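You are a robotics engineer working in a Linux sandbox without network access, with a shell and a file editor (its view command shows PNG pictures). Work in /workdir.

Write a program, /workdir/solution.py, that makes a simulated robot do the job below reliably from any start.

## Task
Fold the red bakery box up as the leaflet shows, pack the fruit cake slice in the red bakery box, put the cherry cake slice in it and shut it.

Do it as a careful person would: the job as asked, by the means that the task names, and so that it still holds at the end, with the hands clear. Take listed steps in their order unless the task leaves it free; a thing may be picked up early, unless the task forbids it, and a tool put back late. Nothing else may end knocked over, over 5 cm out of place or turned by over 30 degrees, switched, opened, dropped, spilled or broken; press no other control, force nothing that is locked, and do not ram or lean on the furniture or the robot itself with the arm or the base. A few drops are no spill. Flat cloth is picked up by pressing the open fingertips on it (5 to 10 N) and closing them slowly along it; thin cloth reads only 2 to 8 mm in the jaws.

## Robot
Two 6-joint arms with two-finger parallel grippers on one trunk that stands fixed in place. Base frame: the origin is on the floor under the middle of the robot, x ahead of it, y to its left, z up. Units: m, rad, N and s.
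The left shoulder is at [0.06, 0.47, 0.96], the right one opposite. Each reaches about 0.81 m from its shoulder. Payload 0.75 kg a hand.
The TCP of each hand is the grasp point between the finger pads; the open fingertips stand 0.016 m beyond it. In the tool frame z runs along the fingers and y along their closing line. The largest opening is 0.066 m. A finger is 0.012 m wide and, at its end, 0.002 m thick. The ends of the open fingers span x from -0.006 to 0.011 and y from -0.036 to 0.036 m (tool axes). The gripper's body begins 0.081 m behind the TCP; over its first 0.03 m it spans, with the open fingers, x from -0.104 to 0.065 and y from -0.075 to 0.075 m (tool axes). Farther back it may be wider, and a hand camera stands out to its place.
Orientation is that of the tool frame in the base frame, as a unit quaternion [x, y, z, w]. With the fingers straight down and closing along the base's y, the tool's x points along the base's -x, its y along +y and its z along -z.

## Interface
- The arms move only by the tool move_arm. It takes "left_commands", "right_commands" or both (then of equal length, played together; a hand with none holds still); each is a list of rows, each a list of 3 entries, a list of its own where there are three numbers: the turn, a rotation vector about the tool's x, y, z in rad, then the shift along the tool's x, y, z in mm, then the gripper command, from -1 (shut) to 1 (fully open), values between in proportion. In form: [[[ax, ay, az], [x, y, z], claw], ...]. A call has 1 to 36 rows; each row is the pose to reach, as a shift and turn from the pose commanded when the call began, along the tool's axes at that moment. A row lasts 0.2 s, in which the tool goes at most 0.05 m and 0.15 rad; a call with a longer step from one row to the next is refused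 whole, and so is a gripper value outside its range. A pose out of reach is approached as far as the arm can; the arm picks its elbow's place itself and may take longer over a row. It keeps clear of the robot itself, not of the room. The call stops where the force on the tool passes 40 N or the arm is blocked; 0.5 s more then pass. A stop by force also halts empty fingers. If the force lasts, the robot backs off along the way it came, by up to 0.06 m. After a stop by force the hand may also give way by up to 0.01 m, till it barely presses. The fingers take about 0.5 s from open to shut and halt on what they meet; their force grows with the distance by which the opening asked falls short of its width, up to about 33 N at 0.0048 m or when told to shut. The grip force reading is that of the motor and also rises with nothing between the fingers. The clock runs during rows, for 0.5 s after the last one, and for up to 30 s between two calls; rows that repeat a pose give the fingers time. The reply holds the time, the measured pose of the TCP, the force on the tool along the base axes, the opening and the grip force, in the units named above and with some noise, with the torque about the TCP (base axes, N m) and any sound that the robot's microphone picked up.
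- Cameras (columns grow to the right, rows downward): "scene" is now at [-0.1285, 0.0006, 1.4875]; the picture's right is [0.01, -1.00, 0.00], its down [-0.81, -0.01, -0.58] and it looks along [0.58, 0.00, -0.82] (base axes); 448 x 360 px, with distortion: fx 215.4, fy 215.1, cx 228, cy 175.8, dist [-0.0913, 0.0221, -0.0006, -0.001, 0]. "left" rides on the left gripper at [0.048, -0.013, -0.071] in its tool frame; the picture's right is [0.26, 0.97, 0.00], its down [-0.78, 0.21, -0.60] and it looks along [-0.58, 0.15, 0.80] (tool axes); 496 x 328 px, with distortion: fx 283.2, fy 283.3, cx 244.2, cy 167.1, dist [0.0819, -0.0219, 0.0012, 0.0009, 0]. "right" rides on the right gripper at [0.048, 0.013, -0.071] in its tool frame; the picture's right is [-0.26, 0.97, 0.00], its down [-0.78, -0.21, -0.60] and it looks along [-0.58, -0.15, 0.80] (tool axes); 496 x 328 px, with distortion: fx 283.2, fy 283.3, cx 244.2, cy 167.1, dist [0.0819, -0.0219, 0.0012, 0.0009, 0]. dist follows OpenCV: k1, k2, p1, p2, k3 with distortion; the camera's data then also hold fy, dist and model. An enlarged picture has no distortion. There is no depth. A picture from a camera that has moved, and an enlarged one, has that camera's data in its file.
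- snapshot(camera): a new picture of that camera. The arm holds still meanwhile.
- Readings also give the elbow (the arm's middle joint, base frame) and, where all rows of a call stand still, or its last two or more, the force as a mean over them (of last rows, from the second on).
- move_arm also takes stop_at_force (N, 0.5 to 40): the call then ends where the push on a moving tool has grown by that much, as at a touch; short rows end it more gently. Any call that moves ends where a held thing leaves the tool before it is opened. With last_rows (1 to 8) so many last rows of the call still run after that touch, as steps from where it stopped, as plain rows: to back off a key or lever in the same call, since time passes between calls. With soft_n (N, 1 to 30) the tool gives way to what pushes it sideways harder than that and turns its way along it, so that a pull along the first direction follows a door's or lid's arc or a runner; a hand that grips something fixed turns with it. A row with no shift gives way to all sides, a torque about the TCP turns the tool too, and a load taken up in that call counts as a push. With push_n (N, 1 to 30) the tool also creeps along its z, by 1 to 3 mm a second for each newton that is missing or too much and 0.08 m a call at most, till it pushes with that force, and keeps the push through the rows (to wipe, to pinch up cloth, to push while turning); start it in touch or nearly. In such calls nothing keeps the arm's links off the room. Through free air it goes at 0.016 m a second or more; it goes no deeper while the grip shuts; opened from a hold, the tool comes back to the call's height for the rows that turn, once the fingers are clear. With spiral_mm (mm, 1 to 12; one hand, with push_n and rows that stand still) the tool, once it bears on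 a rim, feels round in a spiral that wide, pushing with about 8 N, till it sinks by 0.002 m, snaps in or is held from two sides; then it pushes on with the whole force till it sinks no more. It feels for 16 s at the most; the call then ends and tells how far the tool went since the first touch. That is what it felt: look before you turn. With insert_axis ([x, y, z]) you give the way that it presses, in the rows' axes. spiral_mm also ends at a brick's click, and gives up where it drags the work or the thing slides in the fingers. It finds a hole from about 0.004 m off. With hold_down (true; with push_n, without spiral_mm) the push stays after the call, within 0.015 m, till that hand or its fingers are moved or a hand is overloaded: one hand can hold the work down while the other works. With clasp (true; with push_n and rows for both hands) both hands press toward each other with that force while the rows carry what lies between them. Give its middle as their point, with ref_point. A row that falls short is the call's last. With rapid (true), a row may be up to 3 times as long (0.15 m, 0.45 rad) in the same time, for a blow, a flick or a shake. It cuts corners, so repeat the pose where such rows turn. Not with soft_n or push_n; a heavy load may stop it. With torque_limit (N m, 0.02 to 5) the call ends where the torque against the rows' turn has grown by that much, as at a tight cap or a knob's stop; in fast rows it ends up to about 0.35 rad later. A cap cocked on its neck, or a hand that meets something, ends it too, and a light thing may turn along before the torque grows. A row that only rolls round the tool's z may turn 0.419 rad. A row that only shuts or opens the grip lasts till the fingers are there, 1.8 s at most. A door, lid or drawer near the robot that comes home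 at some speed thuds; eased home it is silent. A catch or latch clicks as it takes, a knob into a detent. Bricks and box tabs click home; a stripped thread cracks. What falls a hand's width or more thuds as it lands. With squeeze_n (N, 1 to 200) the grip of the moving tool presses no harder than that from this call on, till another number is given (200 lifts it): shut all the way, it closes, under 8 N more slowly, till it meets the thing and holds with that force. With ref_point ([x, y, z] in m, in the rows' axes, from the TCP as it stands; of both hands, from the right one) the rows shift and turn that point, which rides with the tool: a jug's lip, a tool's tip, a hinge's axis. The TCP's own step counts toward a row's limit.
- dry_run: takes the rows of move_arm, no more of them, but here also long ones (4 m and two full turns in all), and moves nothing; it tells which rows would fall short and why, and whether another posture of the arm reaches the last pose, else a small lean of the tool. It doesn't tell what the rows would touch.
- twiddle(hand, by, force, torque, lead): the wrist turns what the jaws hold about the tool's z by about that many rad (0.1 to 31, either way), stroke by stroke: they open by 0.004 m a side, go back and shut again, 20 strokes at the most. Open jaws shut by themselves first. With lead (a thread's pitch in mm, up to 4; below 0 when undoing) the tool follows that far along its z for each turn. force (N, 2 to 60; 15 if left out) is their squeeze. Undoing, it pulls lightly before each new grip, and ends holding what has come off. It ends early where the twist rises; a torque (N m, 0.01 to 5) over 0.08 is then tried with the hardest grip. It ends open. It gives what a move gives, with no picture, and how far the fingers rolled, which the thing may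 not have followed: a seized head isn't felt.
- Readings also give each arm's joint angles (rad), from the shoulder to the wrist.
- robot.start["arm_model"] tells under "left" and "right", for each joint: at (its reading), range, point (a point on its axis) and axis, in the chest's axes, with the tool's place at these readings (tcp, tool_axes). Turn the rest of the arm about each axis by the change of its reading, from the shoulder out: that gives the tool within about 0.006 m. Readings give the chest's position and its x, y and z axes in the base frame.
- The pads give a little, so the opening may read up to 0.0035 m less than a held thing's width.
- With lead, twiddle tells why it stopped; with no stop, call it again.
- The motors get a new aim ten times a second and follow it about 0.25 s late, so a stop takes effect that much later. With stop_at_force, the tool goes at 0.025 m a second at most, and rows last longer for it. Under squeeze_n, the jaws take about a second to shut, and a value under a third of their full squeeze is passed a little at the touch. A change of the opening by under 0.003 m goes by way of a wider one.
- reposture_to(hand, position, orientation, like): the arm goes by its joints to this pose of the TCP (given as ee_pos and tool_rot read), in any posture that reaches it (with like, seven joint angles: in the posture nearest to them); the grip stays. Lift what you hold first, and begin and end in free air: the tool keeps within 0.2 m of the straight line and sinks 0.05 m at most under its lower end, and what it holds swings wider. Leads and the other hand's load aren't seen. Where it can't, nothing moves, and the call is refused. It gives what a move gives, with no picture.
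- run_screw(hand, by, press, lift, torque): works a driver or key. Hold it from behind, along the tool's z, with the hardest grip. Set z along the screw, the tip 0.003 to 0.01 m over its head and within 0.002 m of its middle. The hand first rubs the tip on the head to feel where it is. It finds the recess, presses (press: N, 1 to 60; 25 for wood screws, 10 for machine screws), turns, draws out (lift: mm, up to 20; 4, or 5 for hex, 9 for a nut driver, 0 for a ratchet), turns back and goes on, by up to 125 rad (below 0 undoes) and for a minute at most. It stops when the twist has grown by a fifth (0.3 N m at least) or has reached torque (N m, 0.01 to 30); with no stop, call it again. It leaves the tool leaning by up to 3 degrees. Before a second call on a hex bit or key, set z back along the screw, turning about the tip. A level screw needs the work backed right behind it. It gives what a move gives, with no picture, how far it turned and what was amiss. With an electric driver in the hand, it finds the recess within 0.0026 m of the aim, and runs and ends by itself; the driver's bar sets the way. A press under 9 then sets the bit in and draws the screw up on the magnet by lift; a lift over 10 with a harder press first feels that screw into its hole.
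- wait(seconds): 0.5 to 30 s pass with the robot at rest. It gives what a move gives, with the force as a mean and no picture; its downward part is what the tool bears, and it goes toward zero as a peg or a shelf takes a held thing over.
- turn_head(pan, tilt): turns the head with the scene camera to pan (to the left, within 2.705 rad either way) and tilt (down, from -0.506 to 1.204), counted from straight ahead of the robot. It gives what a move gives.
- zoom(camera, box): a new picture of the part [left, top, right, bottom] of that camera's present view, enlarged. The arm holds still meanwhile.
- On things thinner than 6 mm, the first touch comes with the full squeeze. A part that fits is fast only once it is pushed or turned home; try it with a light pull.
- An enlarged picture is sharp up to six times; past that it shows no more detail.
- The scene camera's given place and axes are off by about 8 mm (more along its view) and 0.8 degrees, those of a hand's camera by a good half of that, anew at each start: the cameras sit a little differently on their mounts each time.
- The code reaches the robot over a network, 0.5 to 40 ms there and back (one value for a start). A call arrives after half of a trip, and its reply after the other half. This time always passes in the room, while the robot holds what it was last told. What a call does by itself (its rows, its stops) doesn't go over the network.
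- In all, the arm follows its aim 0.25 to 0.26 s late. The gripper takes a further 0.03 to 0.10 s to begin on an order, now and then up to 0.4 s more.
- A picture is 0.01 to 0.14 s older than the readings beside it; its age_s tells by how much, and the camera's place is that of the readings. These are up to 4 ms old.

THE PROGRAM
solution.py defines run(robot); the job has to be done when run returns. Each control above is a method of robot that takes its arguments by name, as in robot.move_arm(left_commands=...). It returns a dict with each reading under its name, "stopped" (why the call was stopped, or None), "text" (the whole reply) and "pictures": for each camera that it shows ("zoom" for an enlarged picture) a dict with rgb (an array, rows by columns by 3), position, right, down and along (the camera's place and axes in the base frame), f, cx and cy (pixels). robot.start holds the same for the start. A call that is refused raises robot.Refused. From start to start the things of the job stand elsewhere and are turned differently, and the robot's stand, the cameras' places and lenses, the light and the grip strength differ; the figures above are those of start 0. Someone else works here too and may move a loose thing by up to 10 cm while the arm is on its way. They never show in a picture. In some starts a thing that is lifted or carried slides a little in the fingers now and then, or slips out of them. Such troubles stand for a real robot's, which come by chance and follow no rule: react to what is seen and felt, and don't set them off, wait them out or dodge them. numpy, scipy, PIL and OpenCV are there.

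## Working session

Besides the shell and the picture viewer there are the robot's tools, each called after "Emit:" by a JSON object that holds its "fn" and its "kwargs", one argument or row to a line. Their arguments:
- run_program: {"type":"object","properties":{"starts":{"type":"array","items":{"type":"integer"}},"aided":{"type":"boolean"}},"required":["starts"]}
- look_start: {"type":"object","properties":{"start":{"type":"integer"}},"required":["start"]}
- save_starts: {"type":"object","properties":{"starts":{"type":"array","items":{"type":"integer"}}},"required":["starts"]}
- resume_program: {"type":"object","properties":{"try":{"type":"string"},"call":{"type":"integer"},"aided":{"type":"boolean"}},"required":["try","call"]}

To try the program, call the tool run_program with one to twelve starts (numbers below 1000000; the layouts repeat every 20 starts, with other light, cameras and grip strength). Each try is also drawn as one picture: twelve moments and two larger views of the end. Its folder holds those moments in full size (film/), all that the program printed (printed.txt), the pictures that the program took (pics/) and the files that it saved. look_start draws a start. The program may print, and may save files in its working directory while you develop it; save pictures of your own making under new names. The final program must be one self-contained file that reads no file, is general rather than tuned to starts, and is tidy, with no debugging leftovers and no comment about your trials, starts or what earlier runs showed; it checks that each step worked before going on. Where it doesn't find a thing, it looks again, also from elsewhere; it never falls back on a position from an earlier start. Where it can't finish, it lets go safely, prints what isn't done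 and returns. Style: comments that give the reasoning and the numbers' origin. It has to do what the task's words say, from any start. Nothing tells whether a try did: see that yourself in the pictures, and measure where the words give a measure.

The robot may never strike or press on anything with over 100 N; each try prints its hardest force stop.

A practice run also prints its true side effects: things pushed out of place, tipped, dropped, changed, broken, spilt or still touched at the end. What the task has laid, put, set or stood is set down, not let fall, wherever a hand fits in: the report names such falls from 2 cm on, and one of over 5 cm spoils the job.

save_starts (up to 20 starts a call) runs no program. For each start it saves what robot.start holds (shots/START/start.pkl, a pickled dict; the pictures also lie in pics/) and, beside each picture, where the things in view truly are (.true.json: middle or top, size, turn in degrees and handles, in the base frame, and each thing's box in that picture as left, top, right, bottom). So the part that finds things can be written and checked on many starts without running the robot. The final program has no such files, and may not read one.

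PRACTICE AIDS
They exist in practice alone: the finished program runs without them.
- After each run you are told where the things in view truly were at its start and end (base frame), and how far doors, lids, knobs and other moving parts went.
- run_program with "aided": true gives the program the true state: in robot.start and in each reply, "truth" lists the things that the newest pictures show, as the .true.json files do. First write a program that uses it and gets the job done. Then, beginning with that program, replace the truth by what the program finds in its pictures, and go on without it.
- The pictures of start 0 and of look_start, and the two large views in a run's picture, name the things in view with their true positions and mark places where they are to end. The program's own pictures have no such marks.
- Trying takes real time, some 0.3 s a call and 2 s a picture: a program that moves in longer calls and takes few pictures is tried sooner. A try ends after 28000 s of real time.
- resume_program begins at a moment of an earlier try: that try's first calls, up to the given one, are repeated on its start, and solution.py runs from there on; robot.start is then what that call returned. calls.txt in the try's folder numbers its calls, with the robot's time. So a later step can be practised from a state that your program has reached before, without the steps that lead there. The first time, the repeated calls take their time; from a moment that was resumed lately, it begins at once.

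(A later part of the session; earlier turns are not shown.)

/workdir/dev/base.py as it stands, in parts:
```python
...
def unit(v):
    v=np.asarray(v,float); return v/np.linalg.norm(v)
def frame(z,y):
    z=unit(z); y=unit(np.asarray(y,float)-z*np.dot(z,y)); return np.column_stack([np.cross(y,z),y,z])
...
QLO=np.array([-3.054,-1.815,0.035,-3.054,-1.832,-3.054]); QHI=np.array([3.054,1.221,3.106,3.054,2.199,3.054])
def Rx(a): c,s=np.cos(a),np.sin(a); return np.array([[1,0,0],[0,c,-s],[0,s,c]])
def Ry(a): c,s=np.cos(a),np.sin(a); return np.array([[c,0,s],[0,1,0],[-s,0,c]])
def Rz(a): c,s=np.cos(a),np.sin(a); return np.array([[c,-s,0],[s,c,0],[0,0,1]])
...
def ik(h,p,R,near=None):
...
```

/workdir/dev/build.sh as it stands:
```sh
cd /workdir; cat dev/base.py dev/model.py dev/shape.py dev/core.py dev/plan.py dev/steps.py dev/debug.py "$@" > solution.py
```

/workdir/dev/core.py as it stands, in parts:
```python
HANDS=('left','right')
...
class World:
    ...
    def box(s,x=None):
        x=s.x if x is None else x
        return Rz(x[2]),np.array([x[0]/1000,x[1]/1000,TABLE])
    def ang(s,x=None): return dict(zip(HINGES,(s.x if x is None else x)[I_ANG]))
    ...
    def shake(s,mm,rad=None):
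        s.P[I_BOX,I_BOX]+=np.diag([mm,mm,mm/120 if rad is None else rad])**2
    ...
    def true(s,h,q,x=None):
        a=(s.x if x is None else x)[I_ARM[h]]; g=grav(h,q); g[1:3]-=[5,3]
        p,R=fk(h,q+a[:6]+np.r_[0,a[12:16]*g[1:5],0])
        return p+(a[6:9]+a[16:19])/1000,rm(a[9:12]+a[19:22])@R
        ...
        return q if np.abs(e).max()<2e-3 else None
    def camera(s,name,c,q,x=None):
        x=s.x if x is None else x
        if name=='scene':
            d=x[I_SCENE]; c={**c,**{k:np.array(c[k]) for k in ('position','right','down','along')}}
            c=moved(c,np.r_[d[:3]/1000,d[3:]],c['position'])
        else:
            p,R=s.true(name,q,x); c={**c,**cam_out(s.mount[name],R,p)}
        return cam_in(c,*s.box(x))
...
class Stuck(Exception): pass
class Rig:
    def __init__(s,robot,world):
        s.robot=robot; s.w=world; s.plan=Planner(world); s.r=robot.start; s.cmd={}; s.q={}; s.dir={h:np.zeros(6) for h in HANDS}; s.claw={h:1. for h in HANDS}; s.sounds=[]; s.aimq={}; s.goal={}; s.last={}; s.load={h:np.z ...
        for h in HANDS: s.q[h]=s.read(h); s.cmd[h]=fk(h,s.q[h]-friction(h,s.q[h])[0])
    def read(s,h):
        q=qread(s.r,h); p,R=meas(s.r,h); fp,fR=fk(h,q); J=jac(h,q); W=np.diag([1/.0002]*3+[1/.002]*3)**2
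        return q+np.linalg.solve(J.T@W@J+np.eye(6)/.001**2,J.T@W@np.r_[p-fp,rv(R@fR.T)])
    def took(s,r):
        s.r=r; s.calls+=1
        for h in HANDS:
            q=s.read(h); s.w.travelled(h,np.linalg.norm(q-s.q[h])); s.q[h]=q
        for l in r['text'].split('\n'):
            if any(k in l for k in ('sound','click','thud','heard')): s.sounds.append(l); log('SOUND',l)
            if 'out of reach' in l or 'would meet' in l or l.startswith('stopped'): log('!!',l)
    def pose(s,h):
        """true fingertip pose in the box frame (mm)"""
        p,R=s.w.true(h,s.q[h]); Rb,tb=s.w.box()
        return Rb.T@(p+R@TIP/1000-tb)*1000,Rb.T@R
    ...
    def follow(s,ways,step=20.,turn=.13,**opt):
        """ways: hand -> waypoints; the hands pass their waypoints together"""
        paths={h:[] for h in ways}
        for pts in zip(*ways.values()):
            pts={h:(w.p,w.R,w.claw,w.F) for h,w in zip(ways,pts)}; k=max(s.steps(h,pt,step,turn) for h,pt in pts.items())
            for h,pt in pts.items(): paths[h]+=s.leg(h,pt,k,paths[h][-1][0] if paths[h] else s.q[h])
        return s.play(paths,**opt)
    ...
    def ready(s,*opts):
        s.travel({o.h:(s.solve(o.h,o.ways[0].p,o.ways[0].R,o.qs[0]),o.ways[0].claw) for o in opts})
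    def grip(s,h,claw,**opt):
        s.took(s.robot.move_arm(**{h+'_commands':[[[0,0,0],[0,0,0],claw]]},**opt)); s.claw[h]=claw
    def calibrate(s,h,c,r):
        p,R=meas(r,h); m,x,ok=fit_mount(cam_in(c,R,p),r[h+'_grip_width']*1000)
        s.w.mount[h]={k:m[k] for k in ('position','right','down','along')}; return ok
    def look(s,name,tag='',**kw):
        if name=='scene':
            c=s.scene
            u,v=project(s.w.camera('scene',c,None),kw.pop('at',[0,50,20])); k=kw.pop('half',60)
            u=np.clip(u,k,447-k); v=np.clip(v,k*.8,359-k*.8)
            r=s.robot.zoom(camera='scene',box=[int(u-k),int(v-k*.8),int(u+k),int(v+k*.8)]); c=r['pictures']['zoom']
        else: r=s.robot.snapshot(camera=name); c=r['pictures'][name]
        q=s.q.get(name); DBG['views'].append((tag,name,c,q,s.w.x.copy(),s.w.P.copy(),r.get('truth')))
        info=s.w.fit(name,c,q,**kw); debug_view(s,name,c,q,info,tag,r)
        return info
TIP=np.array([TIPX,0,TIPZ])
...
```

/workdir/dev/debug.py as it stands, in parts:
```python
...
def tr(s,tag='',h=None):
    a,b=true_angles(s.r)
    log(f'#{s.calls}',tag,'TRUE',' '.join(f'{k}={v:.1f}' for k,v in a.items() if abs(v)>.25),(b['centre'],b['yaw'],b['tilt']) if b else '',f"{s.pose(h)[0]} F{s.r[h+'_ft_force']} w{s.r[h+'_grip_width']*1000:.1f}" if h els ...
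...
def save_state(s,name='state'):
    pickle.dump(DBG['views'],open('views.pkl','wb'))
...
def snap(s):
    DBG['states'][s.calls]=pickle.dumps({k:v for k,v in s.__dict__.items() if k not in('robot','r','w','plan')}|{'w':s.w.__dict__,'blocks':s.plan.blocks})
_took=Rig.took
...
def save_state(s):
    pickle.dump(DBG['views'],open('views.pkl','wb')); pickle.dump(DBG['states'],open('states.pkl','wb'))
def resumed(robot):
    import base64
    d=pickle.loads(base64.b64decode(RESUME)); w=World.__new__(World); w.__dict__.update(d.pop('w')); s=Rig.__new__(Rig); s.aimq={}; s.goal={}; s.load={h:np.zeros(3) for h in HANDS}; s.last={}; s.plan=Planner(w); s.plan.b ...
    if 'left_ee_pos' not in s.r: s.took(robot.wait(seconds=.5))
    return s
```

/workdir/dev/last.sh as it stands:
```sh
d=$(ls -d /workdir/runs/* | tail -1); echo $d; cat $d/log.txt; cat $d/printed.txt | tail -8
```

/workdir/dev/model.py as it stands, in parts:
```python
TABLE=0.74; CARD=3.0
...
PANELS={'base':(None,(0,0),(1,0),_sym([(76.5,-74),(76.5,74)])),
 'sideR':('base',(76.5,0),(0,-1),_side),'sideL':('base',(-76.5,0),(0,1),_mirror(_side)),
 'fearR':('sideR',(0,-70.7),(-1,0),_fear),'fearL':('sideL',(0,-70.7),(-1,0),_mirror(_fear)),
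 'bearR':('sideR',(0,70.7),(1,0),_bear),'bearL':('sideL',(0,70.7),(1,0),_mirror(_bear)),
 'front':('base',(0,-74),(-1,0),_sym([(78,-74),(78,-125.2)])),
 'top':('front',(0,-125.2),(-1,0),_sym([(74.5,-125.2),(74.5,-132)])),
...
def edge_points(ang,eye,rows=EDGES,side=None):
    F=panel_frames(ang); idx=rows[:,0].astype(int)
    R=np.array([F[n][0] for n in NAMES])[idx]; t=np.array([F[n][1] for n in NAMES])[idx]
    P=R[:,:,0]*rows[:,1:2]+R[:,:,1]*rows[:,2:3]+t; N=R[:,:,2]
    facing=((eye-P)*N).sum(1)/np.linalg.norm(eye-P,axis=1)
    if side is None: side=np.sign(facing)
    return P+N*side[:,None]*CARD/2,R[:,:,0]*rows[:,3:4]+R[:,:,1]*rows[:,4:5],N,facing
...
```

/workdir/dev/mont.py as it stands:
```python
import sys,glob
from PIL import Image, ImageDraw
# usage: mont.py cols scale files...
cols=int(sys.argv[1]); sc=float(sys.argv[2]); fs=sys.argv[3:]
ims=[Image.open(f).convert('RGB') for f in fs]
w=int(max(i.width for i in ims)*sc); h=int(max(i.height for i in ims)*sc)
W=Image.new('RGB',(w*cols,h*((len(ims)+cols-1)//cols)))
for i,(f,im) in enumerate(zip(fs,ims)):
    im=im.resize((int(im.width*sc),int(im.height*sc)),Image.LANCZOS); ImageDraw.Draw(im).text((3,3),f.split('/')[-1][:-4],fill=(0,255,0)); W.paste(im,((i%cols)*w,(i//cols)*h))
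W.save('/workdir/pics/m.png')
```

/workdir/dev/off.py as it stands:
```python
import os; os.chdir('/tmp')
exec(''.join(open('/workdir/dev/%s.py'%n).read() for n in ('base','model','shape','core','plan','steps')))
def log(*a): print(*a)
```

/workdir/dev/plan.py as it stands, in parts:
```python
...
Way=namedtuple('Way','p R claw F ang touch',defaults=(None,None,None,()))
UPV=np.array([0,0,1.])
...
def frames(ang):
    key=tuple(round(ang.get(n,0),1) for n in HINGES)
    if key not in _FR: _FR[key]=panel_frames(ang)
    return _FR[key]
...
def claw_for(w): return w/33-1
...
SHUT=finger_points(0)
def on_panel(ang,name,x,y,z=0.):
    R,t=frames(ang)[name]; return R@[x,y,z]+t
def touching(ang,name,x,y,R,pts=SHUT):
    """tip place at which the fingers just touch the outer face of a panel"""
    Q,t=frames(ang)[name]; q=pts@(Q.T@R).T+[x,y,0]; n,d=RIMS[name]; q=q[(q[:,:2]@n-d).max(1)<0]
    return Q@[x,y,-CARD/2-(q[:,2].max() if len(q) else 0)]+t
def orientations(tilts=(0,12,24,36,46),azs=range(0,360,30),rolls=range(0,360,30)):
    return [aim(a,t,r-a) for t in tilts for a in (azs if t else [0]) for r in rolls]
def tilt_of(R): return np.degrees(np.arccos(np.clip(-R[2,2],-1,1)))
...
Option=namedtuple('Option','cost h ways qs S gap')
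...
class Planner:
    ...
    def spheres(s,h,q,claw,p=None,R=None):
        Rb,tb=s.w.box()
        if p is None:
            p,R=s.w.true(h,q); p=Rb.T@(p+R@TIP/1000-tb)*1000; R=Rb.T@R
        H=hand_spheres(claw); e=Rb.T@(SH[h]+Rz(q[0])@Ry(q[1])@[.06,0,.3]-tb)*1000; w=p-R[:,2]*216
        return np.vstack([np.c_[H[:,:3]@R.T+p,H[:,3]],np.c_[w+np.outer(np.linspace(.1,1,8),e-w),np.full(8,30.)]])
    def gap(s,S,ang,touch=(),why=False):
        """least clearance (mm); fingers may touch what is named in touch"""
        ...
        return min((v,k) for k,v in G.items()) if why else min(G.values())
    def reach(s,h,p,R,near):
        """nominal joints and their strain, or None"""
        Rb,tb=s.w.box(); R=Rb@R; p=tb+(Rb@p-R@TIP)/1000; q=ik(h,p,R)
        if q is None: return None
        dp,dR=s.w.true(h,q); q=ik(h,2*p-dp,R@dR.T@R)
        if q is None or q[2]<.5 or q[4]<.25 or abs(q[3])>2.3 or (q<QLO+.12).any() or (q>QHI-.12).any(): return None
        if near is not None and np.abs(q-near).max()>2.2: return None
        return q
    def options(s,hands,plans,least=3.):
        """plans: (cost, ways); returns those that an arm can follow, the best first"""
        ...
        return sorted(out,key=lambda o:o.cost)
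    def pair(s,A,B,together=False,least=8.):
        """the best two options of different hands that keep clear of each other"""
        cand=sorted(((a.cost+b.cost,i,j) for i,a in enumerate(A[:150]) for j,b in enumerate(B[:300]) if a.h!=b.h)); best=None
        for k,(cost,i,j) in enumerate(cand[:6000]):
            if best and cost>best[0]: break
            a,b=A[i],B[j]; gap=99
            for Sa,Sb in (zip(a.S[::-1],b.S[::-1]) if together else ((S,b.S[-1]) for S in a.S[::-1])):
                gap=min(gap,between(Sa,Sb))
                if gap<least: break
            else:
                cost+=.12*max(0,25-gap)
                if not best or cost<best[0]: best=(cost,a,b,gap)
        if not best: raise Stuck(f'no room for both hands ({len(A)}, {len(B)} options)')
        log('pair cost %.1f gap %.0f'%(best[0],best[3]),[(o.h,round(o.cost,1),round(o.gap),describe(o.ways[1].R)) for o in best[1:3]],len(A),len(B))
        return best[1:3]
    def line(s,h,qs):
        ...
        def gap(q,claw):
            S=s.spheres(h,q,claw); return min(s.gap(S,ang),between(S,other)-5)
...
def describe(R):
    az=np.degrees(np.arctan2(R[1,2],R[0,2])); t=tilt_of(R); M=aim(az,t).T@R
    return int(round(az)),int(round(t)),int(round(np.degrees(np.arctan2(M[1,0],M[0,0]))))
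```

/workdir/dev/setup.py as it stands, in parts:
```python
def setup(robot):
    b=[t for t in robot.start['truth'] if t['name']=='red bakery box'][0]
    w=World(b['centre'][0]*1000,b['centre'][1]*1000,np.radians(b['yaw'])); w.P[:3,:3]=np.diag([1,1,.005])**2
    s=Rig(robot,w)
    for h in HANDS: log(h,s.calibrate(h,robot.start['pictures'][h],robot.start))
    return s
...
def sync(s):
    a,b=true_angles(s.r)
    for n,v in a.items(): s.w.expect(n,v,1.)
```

```bash
cd /workdir; for d in $(ls -d runs/* | tail -3); do echo $d; cut -c1-190 $d/log.txt; tail -3 $d/printed.txt | cut -c1-200; done
```

```text
runs/027_start12
left 1.0
right 0.6333333333333333
pair cost 4.3 gap 99 [('left', np.float64(0.9), 75, (0, 0, 0)), ('right', np.float64(3.3), 40, (60, 32, -30))] 39 38
#2 v1 left  None box [441. 203.] 39.0  ([0.441, 0.203, 0.741], 39.0, 0)
#3 v2 right  (111, 111, 1.8) box [441.  203.1] 39.0  ([0.441, 0.203, 0.741], 39.0, 0)
#5 v3 left  (44, 46, 1.1) box [440.9 203.1] 39.0  ([0.441, 0.203, 0.741], 39.0, 0)
#6 v4 right  (59, 60, 1.4) box [440.9 203.1] 39.0  ([0.441, 0.203, 0.741], 39.0, 0)
#7 1:2 TRUE  ([0.441, 0.203, 0.741], 39.0, 0) [139.3  -3.4  11.9] F[3.9, -2.8, 9.0] w0.0
#7  TRUE  ([0.441, 0.203, 0.741], 39.0, 0) [-140.6    5.5    9.6] F[-11.0, -19.4, 5.4] w0.0
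#8 v5 left  (43, 45, 0.4) box [440.9 203.1] 39.0  ([0.441, 0.203, 0.741], 39.0, 0)
#9 v6 right  (22, 25, 0.7) box [440.9 203.1] 39.0  ([0.441, 0.203, 0.741], 39.0, 0)
#10 2:4 TRUE  ([0.44, 0.203, 0.742], 39.0, 0) [135.2   1.5  -1. ] F[21.9, -6.7, -4.5] w0.0
#10  TRUE  ([0.44, 0.203, 0.742], 39.0, 0) [-134.3    5.2    4.3] F[-15.5, -28.1, 15.1] w0.0
#11 4:5 TRUE fearR=0.3 bearR=0.7 ([0.437, 0.196, 0.741], 38.0, 0) [105.3  -9.5  -0.6] F[18.9, -5.0, -3.3] w0.0
#11  TRUE fearR=0.3 bearR=0.7 ([0.437, 0.196, 0.741], 38.0, 0) [-113.9  -12.5   14.4] F[-5.6, -7.9, -2.1] w0.0
#12 5:-3 TRUE fearR=0.3 bearR=0.7 ([0.435, 0.195, 0.742], 38.0, 0) [96.2  0.2 33.6] F[19.8, -9.2, -6.7] w0.0
#12  TRUE fearR=0.3 bearR=0.7 ([0.435, 0.195, 0.742], 38.0, 0) [-107.8   -6.6   34.6] F[-15.4, -25.3, 3.8] w0.0
#13 -3:None TRUE fearR=0.3 bearR=0.7 ([0.435, 0.195, 0.742], 38.0, 0) [139.4   1.1  50.2] F[-4.0, 0.7, -7.3] w0.0
#13  TRUE fearR=0.3 bearR=0.7 ([0.435, 0.195, 0.742], 38.0, 0) [-137.8    5.    57.6] F[12.3, 21.9, -6.3] w0.0
20.38948154449463 14.7
    if not best: raise Stuck(f'no room for both hands ({len(A)}, {len(B)} options)')
                 ^^^^^^^^^^^^^^^^^^^^^^^^^^^^^^^^^^^^^^^^^^^^^^^^^^^^^^^^^^^^^^^^^^^
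<run_path>.Stuck: no room for both hands (39, 36 options)
runs/027_start5
left 0.9833333333333333
right 1.0
pair cost 6.8 gap 99 [('left', np.float64(1.0), 75, (0, 0, 0)), ('right', np.float64(5.8), 5, (60, 32, 150))] 40 1
#2 v1 left  (43, 43, 0.2) box [349.  92.] 44.0  ([0.349, 0.092, 0.741], 44.0, 0)
#3 v2 right  (105, 105, 1.1) box [349.  92.] 44.0  ([0.349, 0.092, 0.741], 44.0, 0)
#5 v3 left  (47, 47, 0.8) box [349.  92.] 44.0  ([0.349, 0.092, 0.741], 44.0, 0)
#6 v4 right  None box [349.  92.] 44.0  ([0.349, 0.092, 0.741], 44.0, 0)
#7 1:2 TRUE  ([0.349, 0.092, 0.741], 44.0, 0) [139.3   2.6   6.4] F[3.9, -2.3, 4.7] w0.0
#7  TRUE  ([0.349, 0.092, 0.741], 44.0, 0) [-139.6    5.6    7.1] F[-5.8, -10.6, 6.6] w0.0
#8 v5 left  (43, 43, 0.4) box [349.  92.] 44.0  ([0.349, 0.092, 0.741], 44.0, 0)
#9 v6 right  None box [349.  92.] 44.0  ([0.349, 0.092, 0.741], 44.0, 0)
#10 2:4 TRUE  ([0.349, 0.092, 0.741], 44.0, 0) [139.1   4.5   1.3] F[10.1, -2.3, 7.3] w0.0
#10  TRUE  ([0.349, 0.092, 0.741], 44.0, 0) [-135.1    3.6   -4.8] F[-7.5, -11.7, 6.0] w0.0
#11 4:5 TRUE  ([0.348, 0.091, 0.742], 44.0, 0) [131.2   2.7   1.5] F[11.1, 16.1, -2.9] w0.0
#11  TRUE  ([0.348, 0.091, 0.742], 44.0, 0) [-131.4    0.7   -4. ] F[-12.3, -13.5, -3.8] w0.0
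#12 5:-3 TRUE sideR=0.7 sideL=-0.6 fearR=1.0 front=0.4 wingR=0.3 ([0.345, 0.093, 0.742], 46.0, 0) [95.4  5.1 33. ] F[9.2, -7.0, -7.6] w0.0
#12  TRUE sideR=0.7 sideL=-0.6 fearR=1.0 front=0.4 wingR=0.3 ([0.345, 0.093, 0.742], 46.0, 0) [-111.3   -2.3   29.1] F[-4.9, -5.0, -5.4] w0.0
#13 -3:None TRUE sideR=0.7 sideL=-0.6 fearR=1.0 front=0.4 wingR=0.3 ([0.345, 0.093, 0.742], 46.0, 0) [139.8   1.6  51.3] F[-1.6, 0.6, -7.8] w0.0
#13  TRUE sideR=0.7 sideL=-0.6 fearR=1.0 front=0.4 wingR=0.3 ([0.345, 0.093, 0.742], 46.0, 0) [-137.     5.4   52.2] F[8.3, 12.1, -9.5] w0.0
pair cost 6.9 gap 32 [('left', np.float64(1.0), 67, (0, 0, 0)), ('right', np.float64(5.9), 4, (60, 32, 150))] 36 1
#15 1:2 TRUE sideR=0.7 sideL=-0.6 fearR=1.0 front=0.4 wingR=0.3 ([0.345, 0.093, 0.742], 46.0, 0) [141.9   1.9   6.6] F[3.5, -2.2, 4.2] w0.0
#15  TRUE sideR=0.7 sideL=-0.6 fearR=1.0 front=0.4 wingR=0.3 ([0.345, 0.093, 0.742], 46.0, 0) [-139.7    4.9    7.9] F[-7.1, -11.1, 6.9] w0.0
#16 v7 left  (12, 30, 1.0) box [349.  92.] 44.0  ([0.345, 0.093, 0.742], 46.0, 0)
#17 v8 right  None box [349.  92.] 44.0  ([0.345, 0.093, 0.742], 46.0, 0)
#18 2:4 TRUE sideR=0.7 sideL=-0.6 fearR=1.0 front=0.4 wingR=0.3 ([0.345, 0.093, 0.742], 46.0, 0) [142.    1.8   1.2] F[5.2, 1.3, 1.8] w0.0
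#18  TRUE sideR=0.7 sideL=-0.6 fearR=1.0 front=0.4 wingR=0.3 ([0.345, 0.093, 0.742], 46.0, 0) [-133.8    4.4   -0.1] F[-8.7, -11.3, 6.3] w0.0
#19 4:5 TRUE sideR=0.7 sideL=-0.7 fearR=1.0 front=0.4 wingR=0.3 ([0.347, 0.094, 0.742], 46.0, 0) [134.2   0.4   1.3] F[18.1, -2.8, 1.9] w0.0
#19  TRUE sideR=0.7 sideL=-0.7 fearR=1.0 front=0.4 wingR=0.3 ([0.347, 0.094, 0.742], 46.0, 0) [-128.1    2.8    1.8] F[-10.6, -14.4, 6.6] w0.0
#20 5:-3 TRUE sideR=133.4 sideL=16.2 wingR=0.4 ([0.369, 0.117, 0.741], 43.0, 0) [69.6 -2.8 40.6] F[4.8, -4.6, 9.4] w0.0
#20  TRUE sideR=133.4 sideL=16.2 wingR=0.4 ([0.369, 0.117, 0.741], 43.0, 0) [-66.5   3.8  35.5] F[-10.2, -14.0, 4.4] w0.0
#21 -3:None TRUE sideR=67.2 sideL=16.2 wingR=0.4 ([0.374, 0.122, 0.741], 44.0, 0) [102.6   0.1  68.5] F[-2.1, 1.2, -8.8] w0.0
#21  TRUE sideR=67.2 sideL=16.2 wingR=0.4 ([0.374, 0.122, 0.741], 44.0, 0) [-98.7   5.9  70. ] F[8.8, 13.6, -7.4] w0.0
#22 v9 left  None box [349.  92.] 44.0 sideR=67/67 sideL=16/16 ([0.374, 0.122, 0.741], 44.0, 0)
#23 v10 right  None box [349.  92.] 44.0 sideR=67/67 sideL=16/16 ([0.374, 0.122, 0.741], 44.0, 0)
29.44270086288452 19.3
runs/027_start8
left 0.85
right 0.6
0.7043046951293945 0.0
    if not best: raise Stuck(f'no room for both hands ({len(A)}, {len(B)} options)')
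                 ^^^^^^^^^^^^^^^^^^^^^^^^^^^^^^^^^^^^^^^^^^^^^^^^^^^^^^^^^^^^^^^^^^^
<run_path>.Stuck: no room for both hands (43, 0 options)
```

```bash
cd /workdir; cat > dev/steps.py <<'EOF'
SPRING=28.
def family(name): return (name,)+tuple(m for n in HINGES if PANELS[n][0]==name for m in family(n))
def edge_grip(R,d):
    """for shut fingers that push along d: offset of the leading tip corner, its height over the lowest one, and the overhang of the finger above it"""
    P=SHUT@R.T; low=P[:,2].min(); n=len(P)//8; tips=P[::n]; k=int(np.argmax(tips@d-.3*tips[:,2]))
    over=max((P[i*n+5]-tips[k])@d/(P[i*n+5,2]-tips[k,2]) for i in range(8))
    return tips[k],tips[k,2]-low,over
EDGE={'sideR':((127.8,0),(-1,0)),'sideL':((-127.8,0),(1,0)),'inner':((0,-181.2),(0,1)),'flap':((0,307),(0,-1)),'lid':((0,263.2),(0,-1))}
def edge_way(R,grip,name,along,ang,sink,N=0.,back=0.,up=0.,down=0.):
    xy,d=EDGE[name]; d=np.array([*d,0.]); off,high,over=grip; u=-frames(ang)[name][0]@d; c,s=-u@d,u[2]
    p=on_panel(ang,name,*(xy+np.abs(d[1::-1])*along),-CARD/2); sink=min(sink,max(0,p[2]-high-2)); p=p-UPV*sink-d*sink*max(over,-c/max(s,.1)); p[2]=max(p[2],high)
    return Way(p-off-d*back+UPV*up,R,-1,-u*N-UPV*down,ang,('table',)+family(name)+(('top',) if name=='inner' else ()))
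def bent(ang,name,a): return {**ang,'top':a/2,'inner':a/2} if name=='inner' else {**ang,name:a}
def lift_plans(ang,name,top,N,alongs=(0,)):
    """the fingertip stands on the table, pushes on the panel's free edge and rides up with it"""
    d=np.array([*EDGE[name][1],0.]); rest=top-(2 if name=='inner' else 1)*22
    for R in orientations((0,8,16,24,32)):
        g=edge_grip(R,d)
        if g[1]<1.2 and -.15<g[2]<.4:
            for along in alongs:
                W=lambda a,**k:edge_way(R,g,name,along,bent(ang,name,a),0,**k)
                yield g[1]+4*abs(g[2]-.15)+tilt_of(R)/40+abs(along)/40,[W(0,back=10,up=45),W(0,back=7,up=10),W(0,back=6)]+[W(a,N=N) for a in np.linspace(0,top,5)]+[W(rest,back=12,up=3),W(rest,back=15,up=35)]
def sweep_plans(name,states,rest,sink,alongs=(0,)):
    """the finger comes from behind the edge of a half raised panel and takes it through the given states"""
    d=np.array([*EDGE[name][1],0.])
    for R in orientations():
        g=edge_grip(R,d)
        if -.7<g[2]<.4:
            for along in alongs:
                W=lambda a,**k:edge_way(R,g,name,along,a,sink,**k)
                yield 2*max(0,g[2]+.1)+tilt_of(R)/40+abs(along)/40,[W(states[0],back=16,up=45),W(states[0],back=10)]+[W(a) for a in states]+[W(rest,back=8),W(rest,back=14,up=40)]
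def push_plans(name,xy,states,rest,touch=()):
    """the fingertip pushes on the outer face of an upright panel"""
    def W(R,a,back=0.,out=0.): return Way(touching(a,name,*xy,R)-frames(a)[name][0][:,2]*back-R[:,2]*out,R,-1,None,a,(name,)+touch)
    for R in orientations():
        lean=[frames(a)[name][0][:,2]@R[:,2] for a in (states[0],states[-1])]
        if lean[0]>-.62 and lean[1]>-.45:
            yield 2*max(0,.2-lean[1])+tilt_of(R)/40,[W(R,states[0],14,60),W(R,states[0],12)]+[W(R,a) for a in states]+[W(R,rest,8),W(R,rest,12,55)]
def pinch_plans(name,xy,inward,states,slants,open_mm=30.,touch=()):
    """the fingers pinch a panel at xy and turn with it through the given states"""
    g=claw_for(open_mm)
    for slant in slants:
        for flip in (1,-1):
            T=frame(Rz(np.radians(slant))@[*inward,0],[0,0,flip])
            def W(a,claw,out=0.): R=frames(a)[name][0]@T; return Way(on_panel(a,name,*xy)-R[:,2]*out,R,claw,None,a,(name,)+touch)
            yield abs(slant)/40,[W(states[0],g,65),W(states[0],g)]+[W(a,-1) for a in states]+[W(states[-1],g),W(states[-1],g,50)]
def hold_plans(spots,states):
    for cost,(x,y) in spots:
        for R in orientations():
            p=np.array([x,y,CARD-(SHUT@R.T)[:,2].min()]); W=lambda a,out=0.:Way(p-R[:,2]*out,R,-1,None,a,('table',))
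            yield cost+tilt_of(R)/40,[W(states[0],70),W(states[0],12)]+[W(a) for a in states]
def roll_plans(ang,xs=(0,)):
    """one finger rolls the inner wall over and down while the other backs the front wall from outside"""
    rel=ang['top']+ang['inner']; st=lambda f,r:{**bent(ang,'inner',r),'front':f}; touch=('front','top','inner','fearL','fearR')
    for x in xs:
        for slant in (-30,-20,-10,0,10,20,30):
            for flip in (1,-1):
                def W(a,lean,w=None,back=0.,up=0.):
                    R=Rx(np.radians(lean))@Ry(-np.radians(slant))@frame([0,0,-1],[0,flip,0]); y=R[:,1]*flip; L=on_panel(a,'inner',x,-160,-CARD/2)+[0,-back,up]
                    w=(L[1]+75.5)/y[1] if w is None else w
                    return Way(L-y*w/2,R,claw_for(w),None,a,touch)
                a0=st(ang['front'],rel); end=st(90,180)
                yield abs(slant)/30+abs(x)/30,[W(a0,20,42,22,50),W(a0,20,42,18),W(st(80,rel+15),20,42,2),W(st(90,max(65,rel+22)),20,42),W(st(90,100),20),W(st(90,120),18),W(st(90,140),14),W(st(90,160),7),W(end,0),W(end,0,30,-10),W(end,0,30,-10,55)]
def span(a,b,n): return [{k:a.get(k,0)+(b.get(k,0)-a.get(k,0))*t for k in {*a,*b}} for t in np.linspace(0,1,n)]
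BASE_SPOTS=[(0,(0,0)),(.2,(35,0)),(.2,(-35,0)),(.2,(0,35)),(.2,(0,-35))]
EOF
python3 - <<'EOF'
p='/workdir/dev/plan.py'; s=open(p).read()
s=s.replace("[(o.h,round(o.cost,1),round(o.gap)","[(o.h,float(round(o.cost,1)),round(o.gap)")
s=s.replace("        return best[1:3]","        s.cost=best[0]\n        return best[1:3]")
open(p,'w').write(s)
EOF
cat > /tmp/t2.py <<'EOF'
exec(open('/workdir/dev/off.py').read())
import sys
def log(*a): pass
Z={n:0. for n in HINGES}
S1={**Z,'sideL':90}; S2={**S1,'sideR':90}; E1={**S2,'fearL':85}; E2={**E1,'fearR':85}
F0=bent(E2,'inner',24); F1={**bent(E2,'inner',30),'front':65}; T={**bent(E2,'inner',180),'front':90,'fearL':90,'fearR':90}
T2={**T,'bearL':88,'bearR':88}
def fold(a,n,a0,a1): return span({**a,n:a0},{**a,n:a1},5),{**a,n:a1-28}
acts={
 'liftL':lambda:lift_plans(Z,'sideL',50,10,(0,-30)),'foldL':lambda:sweep_plans('sideL',*fold(Z,'sideL',22,118),12,(0,-35)),
 'liftR':lambda:lift_plans(S1,'sideR',50,10,(0,-30)),'foldR':lambda:sweep_plans('sideR',*fold(S1,'sideR',22,118),12,(0,-35)),
 'fearL':lambda:push_plans('fearL',(-108,-112),*fold(S2,'fearL',0,112)),'fearR':lambda:push_plans('fearR',(108,-112),*fold(E1,'fearR',0,112)),
 'liftI':lambda:lift_plans(E2,'inner',68,8),'raiseF':lambda:sweep_plans('inner',[F0]+span({**bent(E2,'inner',45),'front':8},{**bent(E2,'inner',50),'front':92},5),F1,14),
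 'roll':lambda:roll_plans(F1,(0,20,-20)),
 'bearL':lambda:push_plans('bearL',(-108,112),*fold(T,'bearL',0,116)),'bearR':lambda:push_plans('bearR',(108,112),*fold({**T,'bearL':88},'bearR',0,116)),
 'liftF':lambda:lift_plans(T2,'flap',60,10),
}
L={**T2,'back':65,'flap':28}; L2={**L,'wingL':98,'wingR':98}; LA={**L,'flap':102}
acts.update({
 'A_flap':lambda:pinch_plans('flap',(0,282),(0,-1),span({**T2,'flap':40},{**T2,'flap':132},4)+[{**T2,'flap':104},{**T2,'flap':85,'back':55},{**T2,'flap':102,'back':33}],range(-60,61,15),20),
 'A_raise':lambda:sweep_plans('lid',span({**LA,'back':33},{**LA,'back':92,'lid':16},5),LA,20,(0,-35,35)),
 'A_w1L':lambda:pinch_plans('wingL',(-100,225),(0,-1),span(LA,{**LA,'wingL':78},4)+[{**LA,'wingL':52}],range(-60,61,15),24),
 'A_w1R':lambda:pinch_plans('wingR',(100,225),(0,-1),span(LA,{**LA,'wingR':78},4)+[{**LA,'wingR':52}],range(-60,61,15),24),
 'A_w2L':lambda:push_plans('wingL',(-102,200),*fold(LA,'wingL',52,126)),'A_w2R':lambda:push_plans('wingR',(102,200),*fold(LA,'wingR',52,126)),
 'B_raise':lambda:sweep_plans('flap',span({**L,'back':0},{**L,'back':92,'lid':16,'flap':34},6),L,16,(0,-30,30)),
 'B_wL':lambda:pinch_plans('wingL',(-104,228),(0,-1),span(L,{**L,'wingL':126},5)+[{**L,'wingL':98}],range(-60,61,10),24),
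 'B_wR':lambda:pinch_plans('wingR',(104,228),(0,-1),span(L,{**L,'wingR':126},5)+[{**L,'wingR':98}],range(-60,61,10),24),
 'B_flap':lambda:pinch_plans('flap',(0,284),(0,-1),span(L2,{**L2,'flap':132,'back':15},5)+[{**L2,'flap':104,'back':37}],range(-60,61,15),20),
 'B_flap2':lambda:pinch_plans('flap',(0,284),(0,-1),span(L2,{**L2,'flap':132,'back':45},5)+[{**L2,'flap':104,'back':65}],range(-60,61,15),20),
})
if __name__=='__main__':
  names=sys.argv[1].split(','); poses=eval(sys.argv[2]); plans={n:list(acts[n]()) for n in names}
  for b in poses:
    w=World(b[0],b[1],np.radians(b[2])); P=Planner(w); out=[]
    for n in names:
        A=P.options(HANDS,plans[n])
        if not A: out.append(f'{n}:--'); continue
        st=[x.ang for x in A[0].ways]; B=P.options({'left','right'}-({A[0].h} if all(a.h==A[0].h for a in A) else set()),hold_plans(BASE_SPOTS,[st[0],st[len(st)//2],st[-3],st[-1]]))
        try: a,h=P.pair(A,B); out.append(f'{n}:{a.h[0]}{a.cost:.1f}+{P.cost-a.cost:.1f}'+(str(describe(a.ways[1].R)) if len(sys.argv)>3 else ''))
        except Stuck: out.append(f'{n}:x{len(A)}/{len(B)}')
    print(b,' '.join(out),flush=True)
EOF
time (python3 /tmp/t2.py liftL,foldL,liftR,foldR,fearL,fearR,liftI,raiseF,roll "[(370,150,40),(370,110,40),(370,130,20),(350,120,0)]" > /tmp/a.txt & python3 /tmp/t2.py bearL,bearR,liftF,A_flap,A_raise,A_w1L,A_w1R,A_w2L,A_w2R,B_raise,B_wL,B_wR,B_flap,B_flap2 "[(350,70,-10),(370,90,10),(400,100,25)]" > /tmp/b.txt; wait); cat /tmp/a.txt /tmp/b.txt
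```

```text
(370, 150, 40) liftL:r1.6+0.2 foldL:r2.1+0.3 liftR:l0.3+3.6 foldR:l0.9+3.4 fearL:r0.9+0.3 fearR:x190/1 liftI:r1.3+0.1 raiseF:r1.6+0.9 roll:r2.0+1.1
(370, 110, 40) liftL:r0.9+0.9 foldL:r2.2+0.3 liftR:l0.4+1.2 foldR:l0.9+1.0 fearL:r0.8+0.4 fearR:l2.2+2.2 liftI:r1.0+0.1 raiseF:r1.1+0.8 roll:r1.5+1.1
(370, 130, 20) liftL:r5.0+0.4 foldL:r4.8+0.6 liftR:l0.3+1.1 foldR:l0.6+1.1 fearL:r0.5+0.7 fearR:r2.0+0.3 liftI:r0.7+0.1 raiseF:r1.0+0.6 roll:r1.2+1.4
(350, 120, 0) liftL:-- foldL:-- liftR:l0.3+1.0 foldR:l1.2+0.8 fearL:r0.8+0.4 fearR:r0.8+0.4 liftI:r0.5+0.0 raiseF:r0.8+0.6 roll:r1.4+1.0
(350, 70, -10) bearL:l0.7+2.0 bearR:l0.8+0.6 liftF:l0.4+0.3 A_flap:l1.3+0.4 A_raise:l0.8+1.0 A_w1L:l2.6+0.3 A_w1R:l2.7+0.3 A_w2L:l0.8+0.3 A_w2R:l2.3+0.4 B_raise:l0.9+1.0 B_wL:l3.0+1.0 B_wR:-- B_flap:l0.3+0.4 B_flap2:--
(370, 90, 10) bearL:l1.4+1.0 bearR:l0.8+0.7 liftF:l0.8+0.7 A_flap:l1.8+0.7 A_raise:l0.9+1.0 A_w1L:l2.0+1.0 A_w1R:l2.1+0.7 A_w2L:l0.8+0.7 A_w2R:l1.0+0.7 B_raise:l1.2+1.0 B_wL:l2.7+1.0 B_wR:-- B_flap:l0.3+0.7 B_flap2:--
(400, 100, 25) bearL:l1.7+2.6 bearR:l0.6+2.6 liftF:l1.1+2.6 A_flap:-- A_raise:l0.9+3.5 A_w1L:l2.3+2.6 A_w1R:l1.7+2.6 A_w2L:r1.1+0.2 A_w2R:l0.7+2.6 B_raise:l1.5+2.6 B_wL:l2.7+4.4 B_wR:l2.6+3.2 B_flap:l0.2+2.6 B_flap2:--
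real	3m32.344s
user	5m48.902s
sys	0m0.342s
```

```bash
cd /workdir; python3 - <<'EOF'
p='/workdir/dev/plan.py'; s=open(p).read()
i=s.index("    def reach(s,h,p,R,near):"); j=s.index("    def pair(")
s=s[:i]+'''    def reach(s,h,ways):
        """joints for each waypoint, or None; the arm's error is taken as constant along them"""
        Rb,tb=s.w.box(); qs=[]; fix=None; last=None
        for w in ways:
            if last is not None and w.R is last.R and np.abs(w.p-last.p).max()<.5: qs.append(qs[-1]); continue
            R=Rb@w.R; p=tb+(Rb@w.p-R@TIP)/1000; last=w
            if fix is None:
                q=ik(h,p,R)
                if q is None or q[4]<.15 or q[4]>2.25: return None
                tp,tR=s.w.true(h,q); fix=p-tp,R@tR.T
            q=ik(h,p+fix[0],fix[1]@R)
            if q is None or q[2]<.5 or q[4]<.25 or abs(q[3])>2.3 or (q<QLO+.12).any() or (q>QHI-.12).any() or qs and np.abs(q-qs[-1]).max()>2.2: return None
            qs.append(q)
        return qs
    def sight(s,h,w):
        """how many edge points of the blank the hand's camera has in view"""
        if h not in s.w.mount: return 50
        m=s.w.mount[h]; P=(s.rim-w.p)@w.R+TIP-m['position']; z=P@m['along']; x,y=P@m['right']/z,P@m['down']/z
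        return float((np.minimum(1,150/np.abs(z))*((z>30)&(np.abs(x)<.8)&(y>-.55)&(y<.25))).sum())
    def options(s,hands,plans,keep=25,eyes=1.,least=3.):
        """plans: (cost, ways); returns those that an arm can follow without a collision, the best first"""
        out=[]; plans=list(plans); s.rim=edge_points(s.w.ang(),UPV*500)[0]
        for h in hands:
            cand=[]; n=0
            for cost,ways in plans:
                qs=s.reach(h,ways)
                if qs:
                    Q=np.array(qs); strain=4*max(0,.85-Q[:,2].min())+3*max(0,.6-Q[:,4].min())+.3*np.abs(Q[:,3]).max()+.12*np.abs(Q[:,5]).max()
                    cand.append((cost+strain+eyes*2*np.exp(-s.sight(h,ways[1])/40),ways,qs))
            for cost,ways,qs in sorted(cand,key=lambda c:c[0]):
                S=[]; gap=99
                for w,q in zip(ways,qs):
                    S.append(s.spheres(h,q,w.claw,w.p,w.R)); gap=min(gap,s.gap(S[-1],w.ang,w.touch))
                    if gap<least: break
                else:
                    out.append(Option(cost+.25*max(0,14-gap),h,ways,qs,S,gap)); n+=1
                    if n==keep: break
        return sorted(out,key=lambda o:o.cost)
'''+s[j:]
open(p,'w').write(s)
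p='/workdir/dev/core.py'; s=open(p).read()
s=s.replace("    def camera(s,name,c,q,x=None):",'''    def felt(s,h,q,point,z,sd=.7):
        """a point of the tool (mm) is known to be z mm above the table"""
        def height(x): p,R=s.true(h,q,x); return (p[2]-TABLE)*1000+R[2]@point
        e=np.sqrt(np.diag(s.P))*.01; z0=height(s.x); H=np.zeros(len(s.x))
        for j in np.arange(len(s.x))[I_ARM[h]]: H[j]=(height(s.x+np.eye(len(H))[j]*e[j])-z0)/e[j]
        v=H@s.P@H+sd**2; log('felt',h,round(z0-z,1),'sd',round(np.sqrt(v),1))
        if abs(z0-z)>3*np.sqrt(v)+2: return False
        K=s.P@H/v; s.x=s.x+K*(z-z0); s.P=s.P-np.outer(K,K)*v
        return True
    def camera(s,name,c,q,x=None):''')
s=s.replace("s.aimq={}; s.goal={}; s.last={};","s.aimq={}; s.goal={}; s.last={}; s.holder=None;")
s=s.replace("    def grip(s,h,claw,**opt):",'''    def touched(s,h,z):
        R=s.pose(h)[1]; return s.w.felt(h,s.q[h],TIP+SHUT[np.argmin(SHUT@R[2])],z)
    def grip(s,h,claw,**opt):''')
open(p,'w').write(s)
p='/workdir/dev/debug.py'; s=open(p).read()
s=s.replace("s.last={}; s.plan","s.last={}; s.holder=None; s.plan")
s=s.replace("s.w=w; s.robot=robot;","s.holder=s.holder and Option(*s.holder[:2],[Way(*x) for x in s.holder[2]],*s.holder[3:]); s.w=w; s.robot=robot;")
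s=s.replace("|{'w':s.w.__dict__,","|{'holder':s.holder and (*s.holder[:2],[tuple(x) for x in s.holder.ways],*s.holder[3:]),'w':s.w.__dict__,")
open(p,'w').write(s)
EOF
cat >> dev/steps.py <<'EOF'
def let_go(s):
    if s.holder:
        o=s.holder; s.holder=None; s.follow({o.h:[o.ways[2],o.ways[1],o.ways[0]]})
def prepare(s,plans,press=18.,spots=BASE_SPOTS,hands=HANDS):
    """chooses the working hand and the holding one, holds the box down and brings the worker to its first waypoint"""
    P=s.plan; A=P.options(hands,plans)
    if not A: raise Stuck('out of reach')
    st=[x.ang for x in A[0].ways]; st=[st[0],st[len(st)//2],st[-3],st[-1]]; B=[]; a=None
    if s.holder:
        o=s.holder; B=P.options([o.h],[(0,o.ways[:2]+[o.ways[2]._replace(ang=x) for x in st])],eyes=0)
        try: a,b=P.pair([x for x in A if x.cost<A[0].cost+.6],B)
        except Stuck: pass
    if a is None:
        a,b=P.pair(A,P.options({h for h in HANDS for x in A if x.h!=h},hold_plans(spots,st),60,.3)); let_go(s)
        s.ready(a,b); s.look(a.h); s.follow({b.h:[b.ways[1]]})
    else: s.ready(a); s.look(a.h)
    if s.holder is None or abs(s.load[b.h][2]+press)>3:
        s.follow({b.h:[b.ways[2]._replace(F=-UPV*press)]}); tr(s,'held',b.h); s.touched(b.h,CARD); s.holder=b
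    return a
def done(s,a):
    s.w.shake(2); sync(s); s.look(a.h)
def do(s,a,i,j,**k):
    ok=s.follow({a.h:a.ways[i:j]},**k); tr(s,f'{i}:{j} aim {a.ways[i:j][-1].p}',a.h); return ok
def lift(s,name,top,N):
    a=prepare(s,lift_plans(s.w.ang(),name,top,N,(0,-30)),26.); W=a.ways
    do(s,a,1,2); s.look(a.h)
    s.follow({a.h:[W[2]._replace(p=W[2].p-UPV*3,F=-UPV*6)]},step=5); tr(s,'down',a.h); s.touched(a.h,0)
    s.follow({a.h:[W[2]._replace(F=-UPV*2),W[3]._replace(F=-UPV*2),W[3]._replace(F=W[3].F-UPV*2)]},step=5); tr(s,f'edge {W[3].p}',a.h)
    do(s,a,3,-2); do(s,a,-2,None); done(s,a)
def simple(s,plans,**k):
    a=prepare(s,plans,**k); do(s,a,1,2); do(s,a,2,-2); do(s,a,-2,None); done(s,a)
def fold(s,name,top):
    a=s.w.ang(); return span(a,{**a,name:top},6),{**a,name:top-SPRING}
def survey(s):
    def views(h,spot):
        for R in orientations((0,15,30)):
            m=s.w.mount[h]; ray=R@unit(m['along']-.15*m['down'])
            if ray[2]<-.75: p=np.array([*spot,0])-ray*230-R@(m['position']-TIP); yield tilt_of(R)/30,[Way(p,R,1,None,s.w.ang())]*2
    for k,spots in enumerate((((20,90),(0,-70)),((60,-20),(-60,-30)))):
        A,B=s.plan.pair(*[s.plan.options([h],views(h,x)) for h,x in zip(HANDS,spots)],True,40)
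        s.ready(A,B)
        for h in HANDS: s.look(h,reaches=(35,25,15,8,5,3,3) if k==0 else (15,8,5,3,3),mount=k==0)
    s.look('scene',reaches=(20,12,8,5,3,3))
EOF
python3 - <<'EOF'
p='/workdir/dev/core.py'; s=open(p).read()
s=s.replace("        else: r=s.robot.snapshot(camera=name); c=r['pictures'][name]\n","        else: r=s.robot.snapshot(camera=name); c=r['pictures'][name]\n        if kw.pop('mount',0): log('mount',s.calibrate(name,c,s.r))\n")
open(p,'w').write(s)
EOF
cat > dev/e1.py <<'EOF'
def run(robot):
    s=setup(robot); t0=time.time()
    try:
        survey(s)
        for n in ('sideL','sideR'):
            lift(s,n,52,11)
            if s.w.ang()[n]<8: return
            simple(s,sweep_plans(n,*fold(s,n,118),12,(0,-35)))
    finally: save_state(s); log(time.time()-t0,s.r['time_s'])
EOF
sh dev/build.sh dev/setup.py dev/e1.py; echo 'd=$(ls -dt /workdir/runs/* | head -1); echo $d; cut -c1-210 $d/log.txt; tail -4 $d/printed.txt | cut -c1-200' > dev/last.sh
```

```text
(no output)
```

Emit:
{"fn": "run_program", "kwargs": {
  "starts": [5],
  "aided": true
}}

```text
start 5: the program crashed; ended at 6 s after 5 calls; force stops 1, the hardest at 40 N; side effects: none; picture: runs/028_start5/film.png
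truly, at the start (base frame, m): red bakery box middle [0.349, 0.092, 0.741], turned 44.0 degrees; fruit cake slice middle [0.532, -0.085, 0.76], turned -38.0 degrees; red bakery box inside top [0.348, 0.093, 0.743], turned 44.0 degrees; cherry cake slice middle [0.591, -0.017, 0.76], turned -45.0 degrees; red bakery box left front ear middle [0.346, -0.051, 0.741], turned to -0.0 degrees (shut 90.0, open 0.0); red bakery box left side middle [0.276, 0.02, 0.741], turned to -0.0 degrees (shut 90.0, open 0.0); red bakery box wall top middle [0.439, 0.0, 0.741], turned to -0.0 degrees (shut 90.0, open 0.0); red bakery box inner wall middle [0.459, -0.021, 0.741], turned to -0.0 degrees (shut 90.0, open 0.0); red bakery box front wall middle [0.419, 0.02, 0.741], turned to -0.0 degrees (shut 90.0, open 0.0); red bakery box right back ear middle [0.353, 0.234, 0.741], turned to 0.0 degrees (shut 90.0, open 0.0); red bakery box right side middle [0.422, 0.163, 0.741], turned to -0.0 degrees (shut 90.0, open 0.0); red bakery box back wall middle [0.279, 0.163, 0.741], turned to -0.0 degrees (shut 90.0, open 0.0); red bakery box right lid wing middle [0.276, 0.297, 0.741], turned to 0.0 degrees (shut 90.0, open 0.0); red bakery box lid middle [0.213, 0.231, 0.741], turned to 0.0 degrees (shut 90.0, open 0.0); serving board middle [0.562, -0.051, 0.745], turned -41.0 degrees; red bakery box left back ear middle [0.207, 0.092, 0.741], turned to 0.0 degrees (shut 90.0, open 0.0)
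truly, at the end (base frame, m): red bakery box middle [0.349, 0.092, 0.741], turned 44.0 degrees; fruit cake slice middle [0.532, -0.085, 0.76], turned -38.0 degrees; red bakery box inside top [0.348, 0.093, 0.743], turned 44.0 degrees; cherry cake slice middle [0.591, -0.017, 0.76], turned -45.0 degrees; red bakery box right side middle [0.422, 0.163, 0.741], turned to -0.0 degrees (shut 90.0, open 0.0); red bakery box right back ear middle [0.353, 0.234, 0.741], turned to 0.0 degrees (shut 90.0, open 0.0); red bakery box left front ear middle [0.346, -0.051, 0.741], turned to -0.0 degrees (shut 90.0, open 0.0); red bakery box wall top middle [0.439, 0.0, 0.741], turned to -0.0 degrees (shut 90.0, open 0.0); red bakery box inner wall middle [0.459, -0.021, 0.741], turned to -0.0 degrees (shut 90.0, open 0.0); red bakery box front wall middle [0.419, 0.02, 0.741], turned to -0.0 degrees (shut 90.0, open 0.0); red bakery box back wall middle [0.279, 0.163, 0.741], turned to -0.0 degrees (shut 90.0, open 0.0); red bakery box right front ear middle [0.492, 0.091, 0.741], turned to -0.0 degrees (shut 90.0, open 0.0); red bakery box left side middle [0.276, 0.02, 0.741], turned to -0.0 degrees (shut 90.0, open 0.0); red bakery box right lid wing middle [0.276, 0.297, 0.741], turned to 0.0 degrees (shut 90.0, open 0.0); red bakery box lid middle [0.213, 0.231, 0.741], turned to 0.0 degrees (shut 90.0, open 0.0); serving board middle [0.562, -0.051, 0.745], turned -41.0 degrees
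truly, parts that move: red bakery box left front ear turns from 90 (shut) to 0 (open) degrees: -0 at the start, -0 to -0 on the way, -0 at the end; red bakery box left side turns from 90 (shut) to 0 (open) degrees: -0 at the start, -0 to -0 on the way, -0 at the end; red bakery box wall top turns from 90 (shut) to 0 (open) degrees: -0 at the start, -0 to -0 on the way, -0 at the end; red bakery box inner wall turns from 90 (shut) to 0 (open) degrees: -0 at the start, -0 to -0 on the way, -0 at the end; red bakery box front wall turns from 90 (shut) to 0 (open) degrees: -0 at the start, -0 to -0 on the way, -0 at the end; red bakery box right back ear turns from 90 (shut) to 0 (open) degrees: 0 at the start, 0 to 0 on the way, 0 at the end; red bakery box right side turns from 90 (shut) to 0 (open) degrees: -0 at the start, -0 to -0 on the way, -0 at the end; red bakery box back wall turns from 90 (shut) to 0 (open) degrees: -0 at the start, -0 to -0 on the way, -0 at the end
Traceback (most recent call last):
  File "solution.py", line 724, in run
    survey(s)
    ~~~~~~^^^
  File "solution.py", line 661, in survey
    s.ready(A,B)
    ~~~~~~~^^^^^
  File "solution.py", line 400, in ready
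    s.travel({o.h:(s.solve(o.h,o.ways[0].p,o.ways[0].R,o.qs[0]),o.ways[0].claw) for o in opts})
    ~~~~~~~~^^^^^^^^^^^^^^^^^^^^^^^^^^^^^^^^^^^^^^^^^^^^^^^^^^^^^^^^^^^^^^^^^^^^^^^^^^^^^^^^^^^
  File "solution.py", line 398, in travel
    if not s.play(leg): raise Stuck('an arm was stopped on its way')
                        ^^^^^^^^^^^^^^^^^^^^^^^^^^^^^^^^^^^^^^^^^^^^
<run_path>.Stuck: an arm was stopped on its way
```

```bash
sh /workdir/dev/last.sh
```

```text
/workdir/runs/028_start5
left 0.9833333333333333
right 1.0
pair cost 0.2 gap 55 [('left', 0.1, 34, (0, 0, 90)), ('right', 0.1, 99, (0, 0, -30))] 25 25
mount 0.9833333333333333
#2 v1 left  (271, 273, 0.9) box [349.  92.] 44.0  ([0.349, 0.092, 0.741], 44.0, 0)
mount 1.0
#3 v2 right  (174, 180, 1.2) box [349.  92.] 44.0  ([0.349, 0.092, 0.741], 44.0, 0)
pair cost 0.4 gap 46 [('left', 0.2, 99, (0, 0, 120)), ('right', 0.1, 99, (0, 0, -60))] 25 25
!! stopped in row 3 (right hand): the force on the tool passed its limit at 40 N (the readings are from after the stop) (hand on the other arm); the commanded pose is now the measured one
5.849037170410156 5.8
  File "solution.py", line 398, in travel
    if not s.play(leg): raise Stuck('an arm was stopped on its way')
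                        ^^^^^^^^^^^^^^^^^^^^^^^^^^^^^^^^^^^^^^^^^^^^
<run_path>.Stuck: an arm was stopped on its way
```

```bash
cd /workdir; ls runs/028*/film; cut -c1-200 runs/028*/calls.txt; python3 dev/mont.py 3 1 $(ls runs/028*/film/* | tail -6)
```

```text
00_0s.png
01_0s.png
02_0s.png
03_6s.png
04_6s.png
05_6s.png
06_6s.png
07_6s.png
08_6s.png
09_6s.png
10_6s.png
11_6s.png
1 2.7 s move_arm
2 2.8 s snapshot
3 2.9 s snapshot
4 4.8 s move_arm
5 5.8 s move_arm
```

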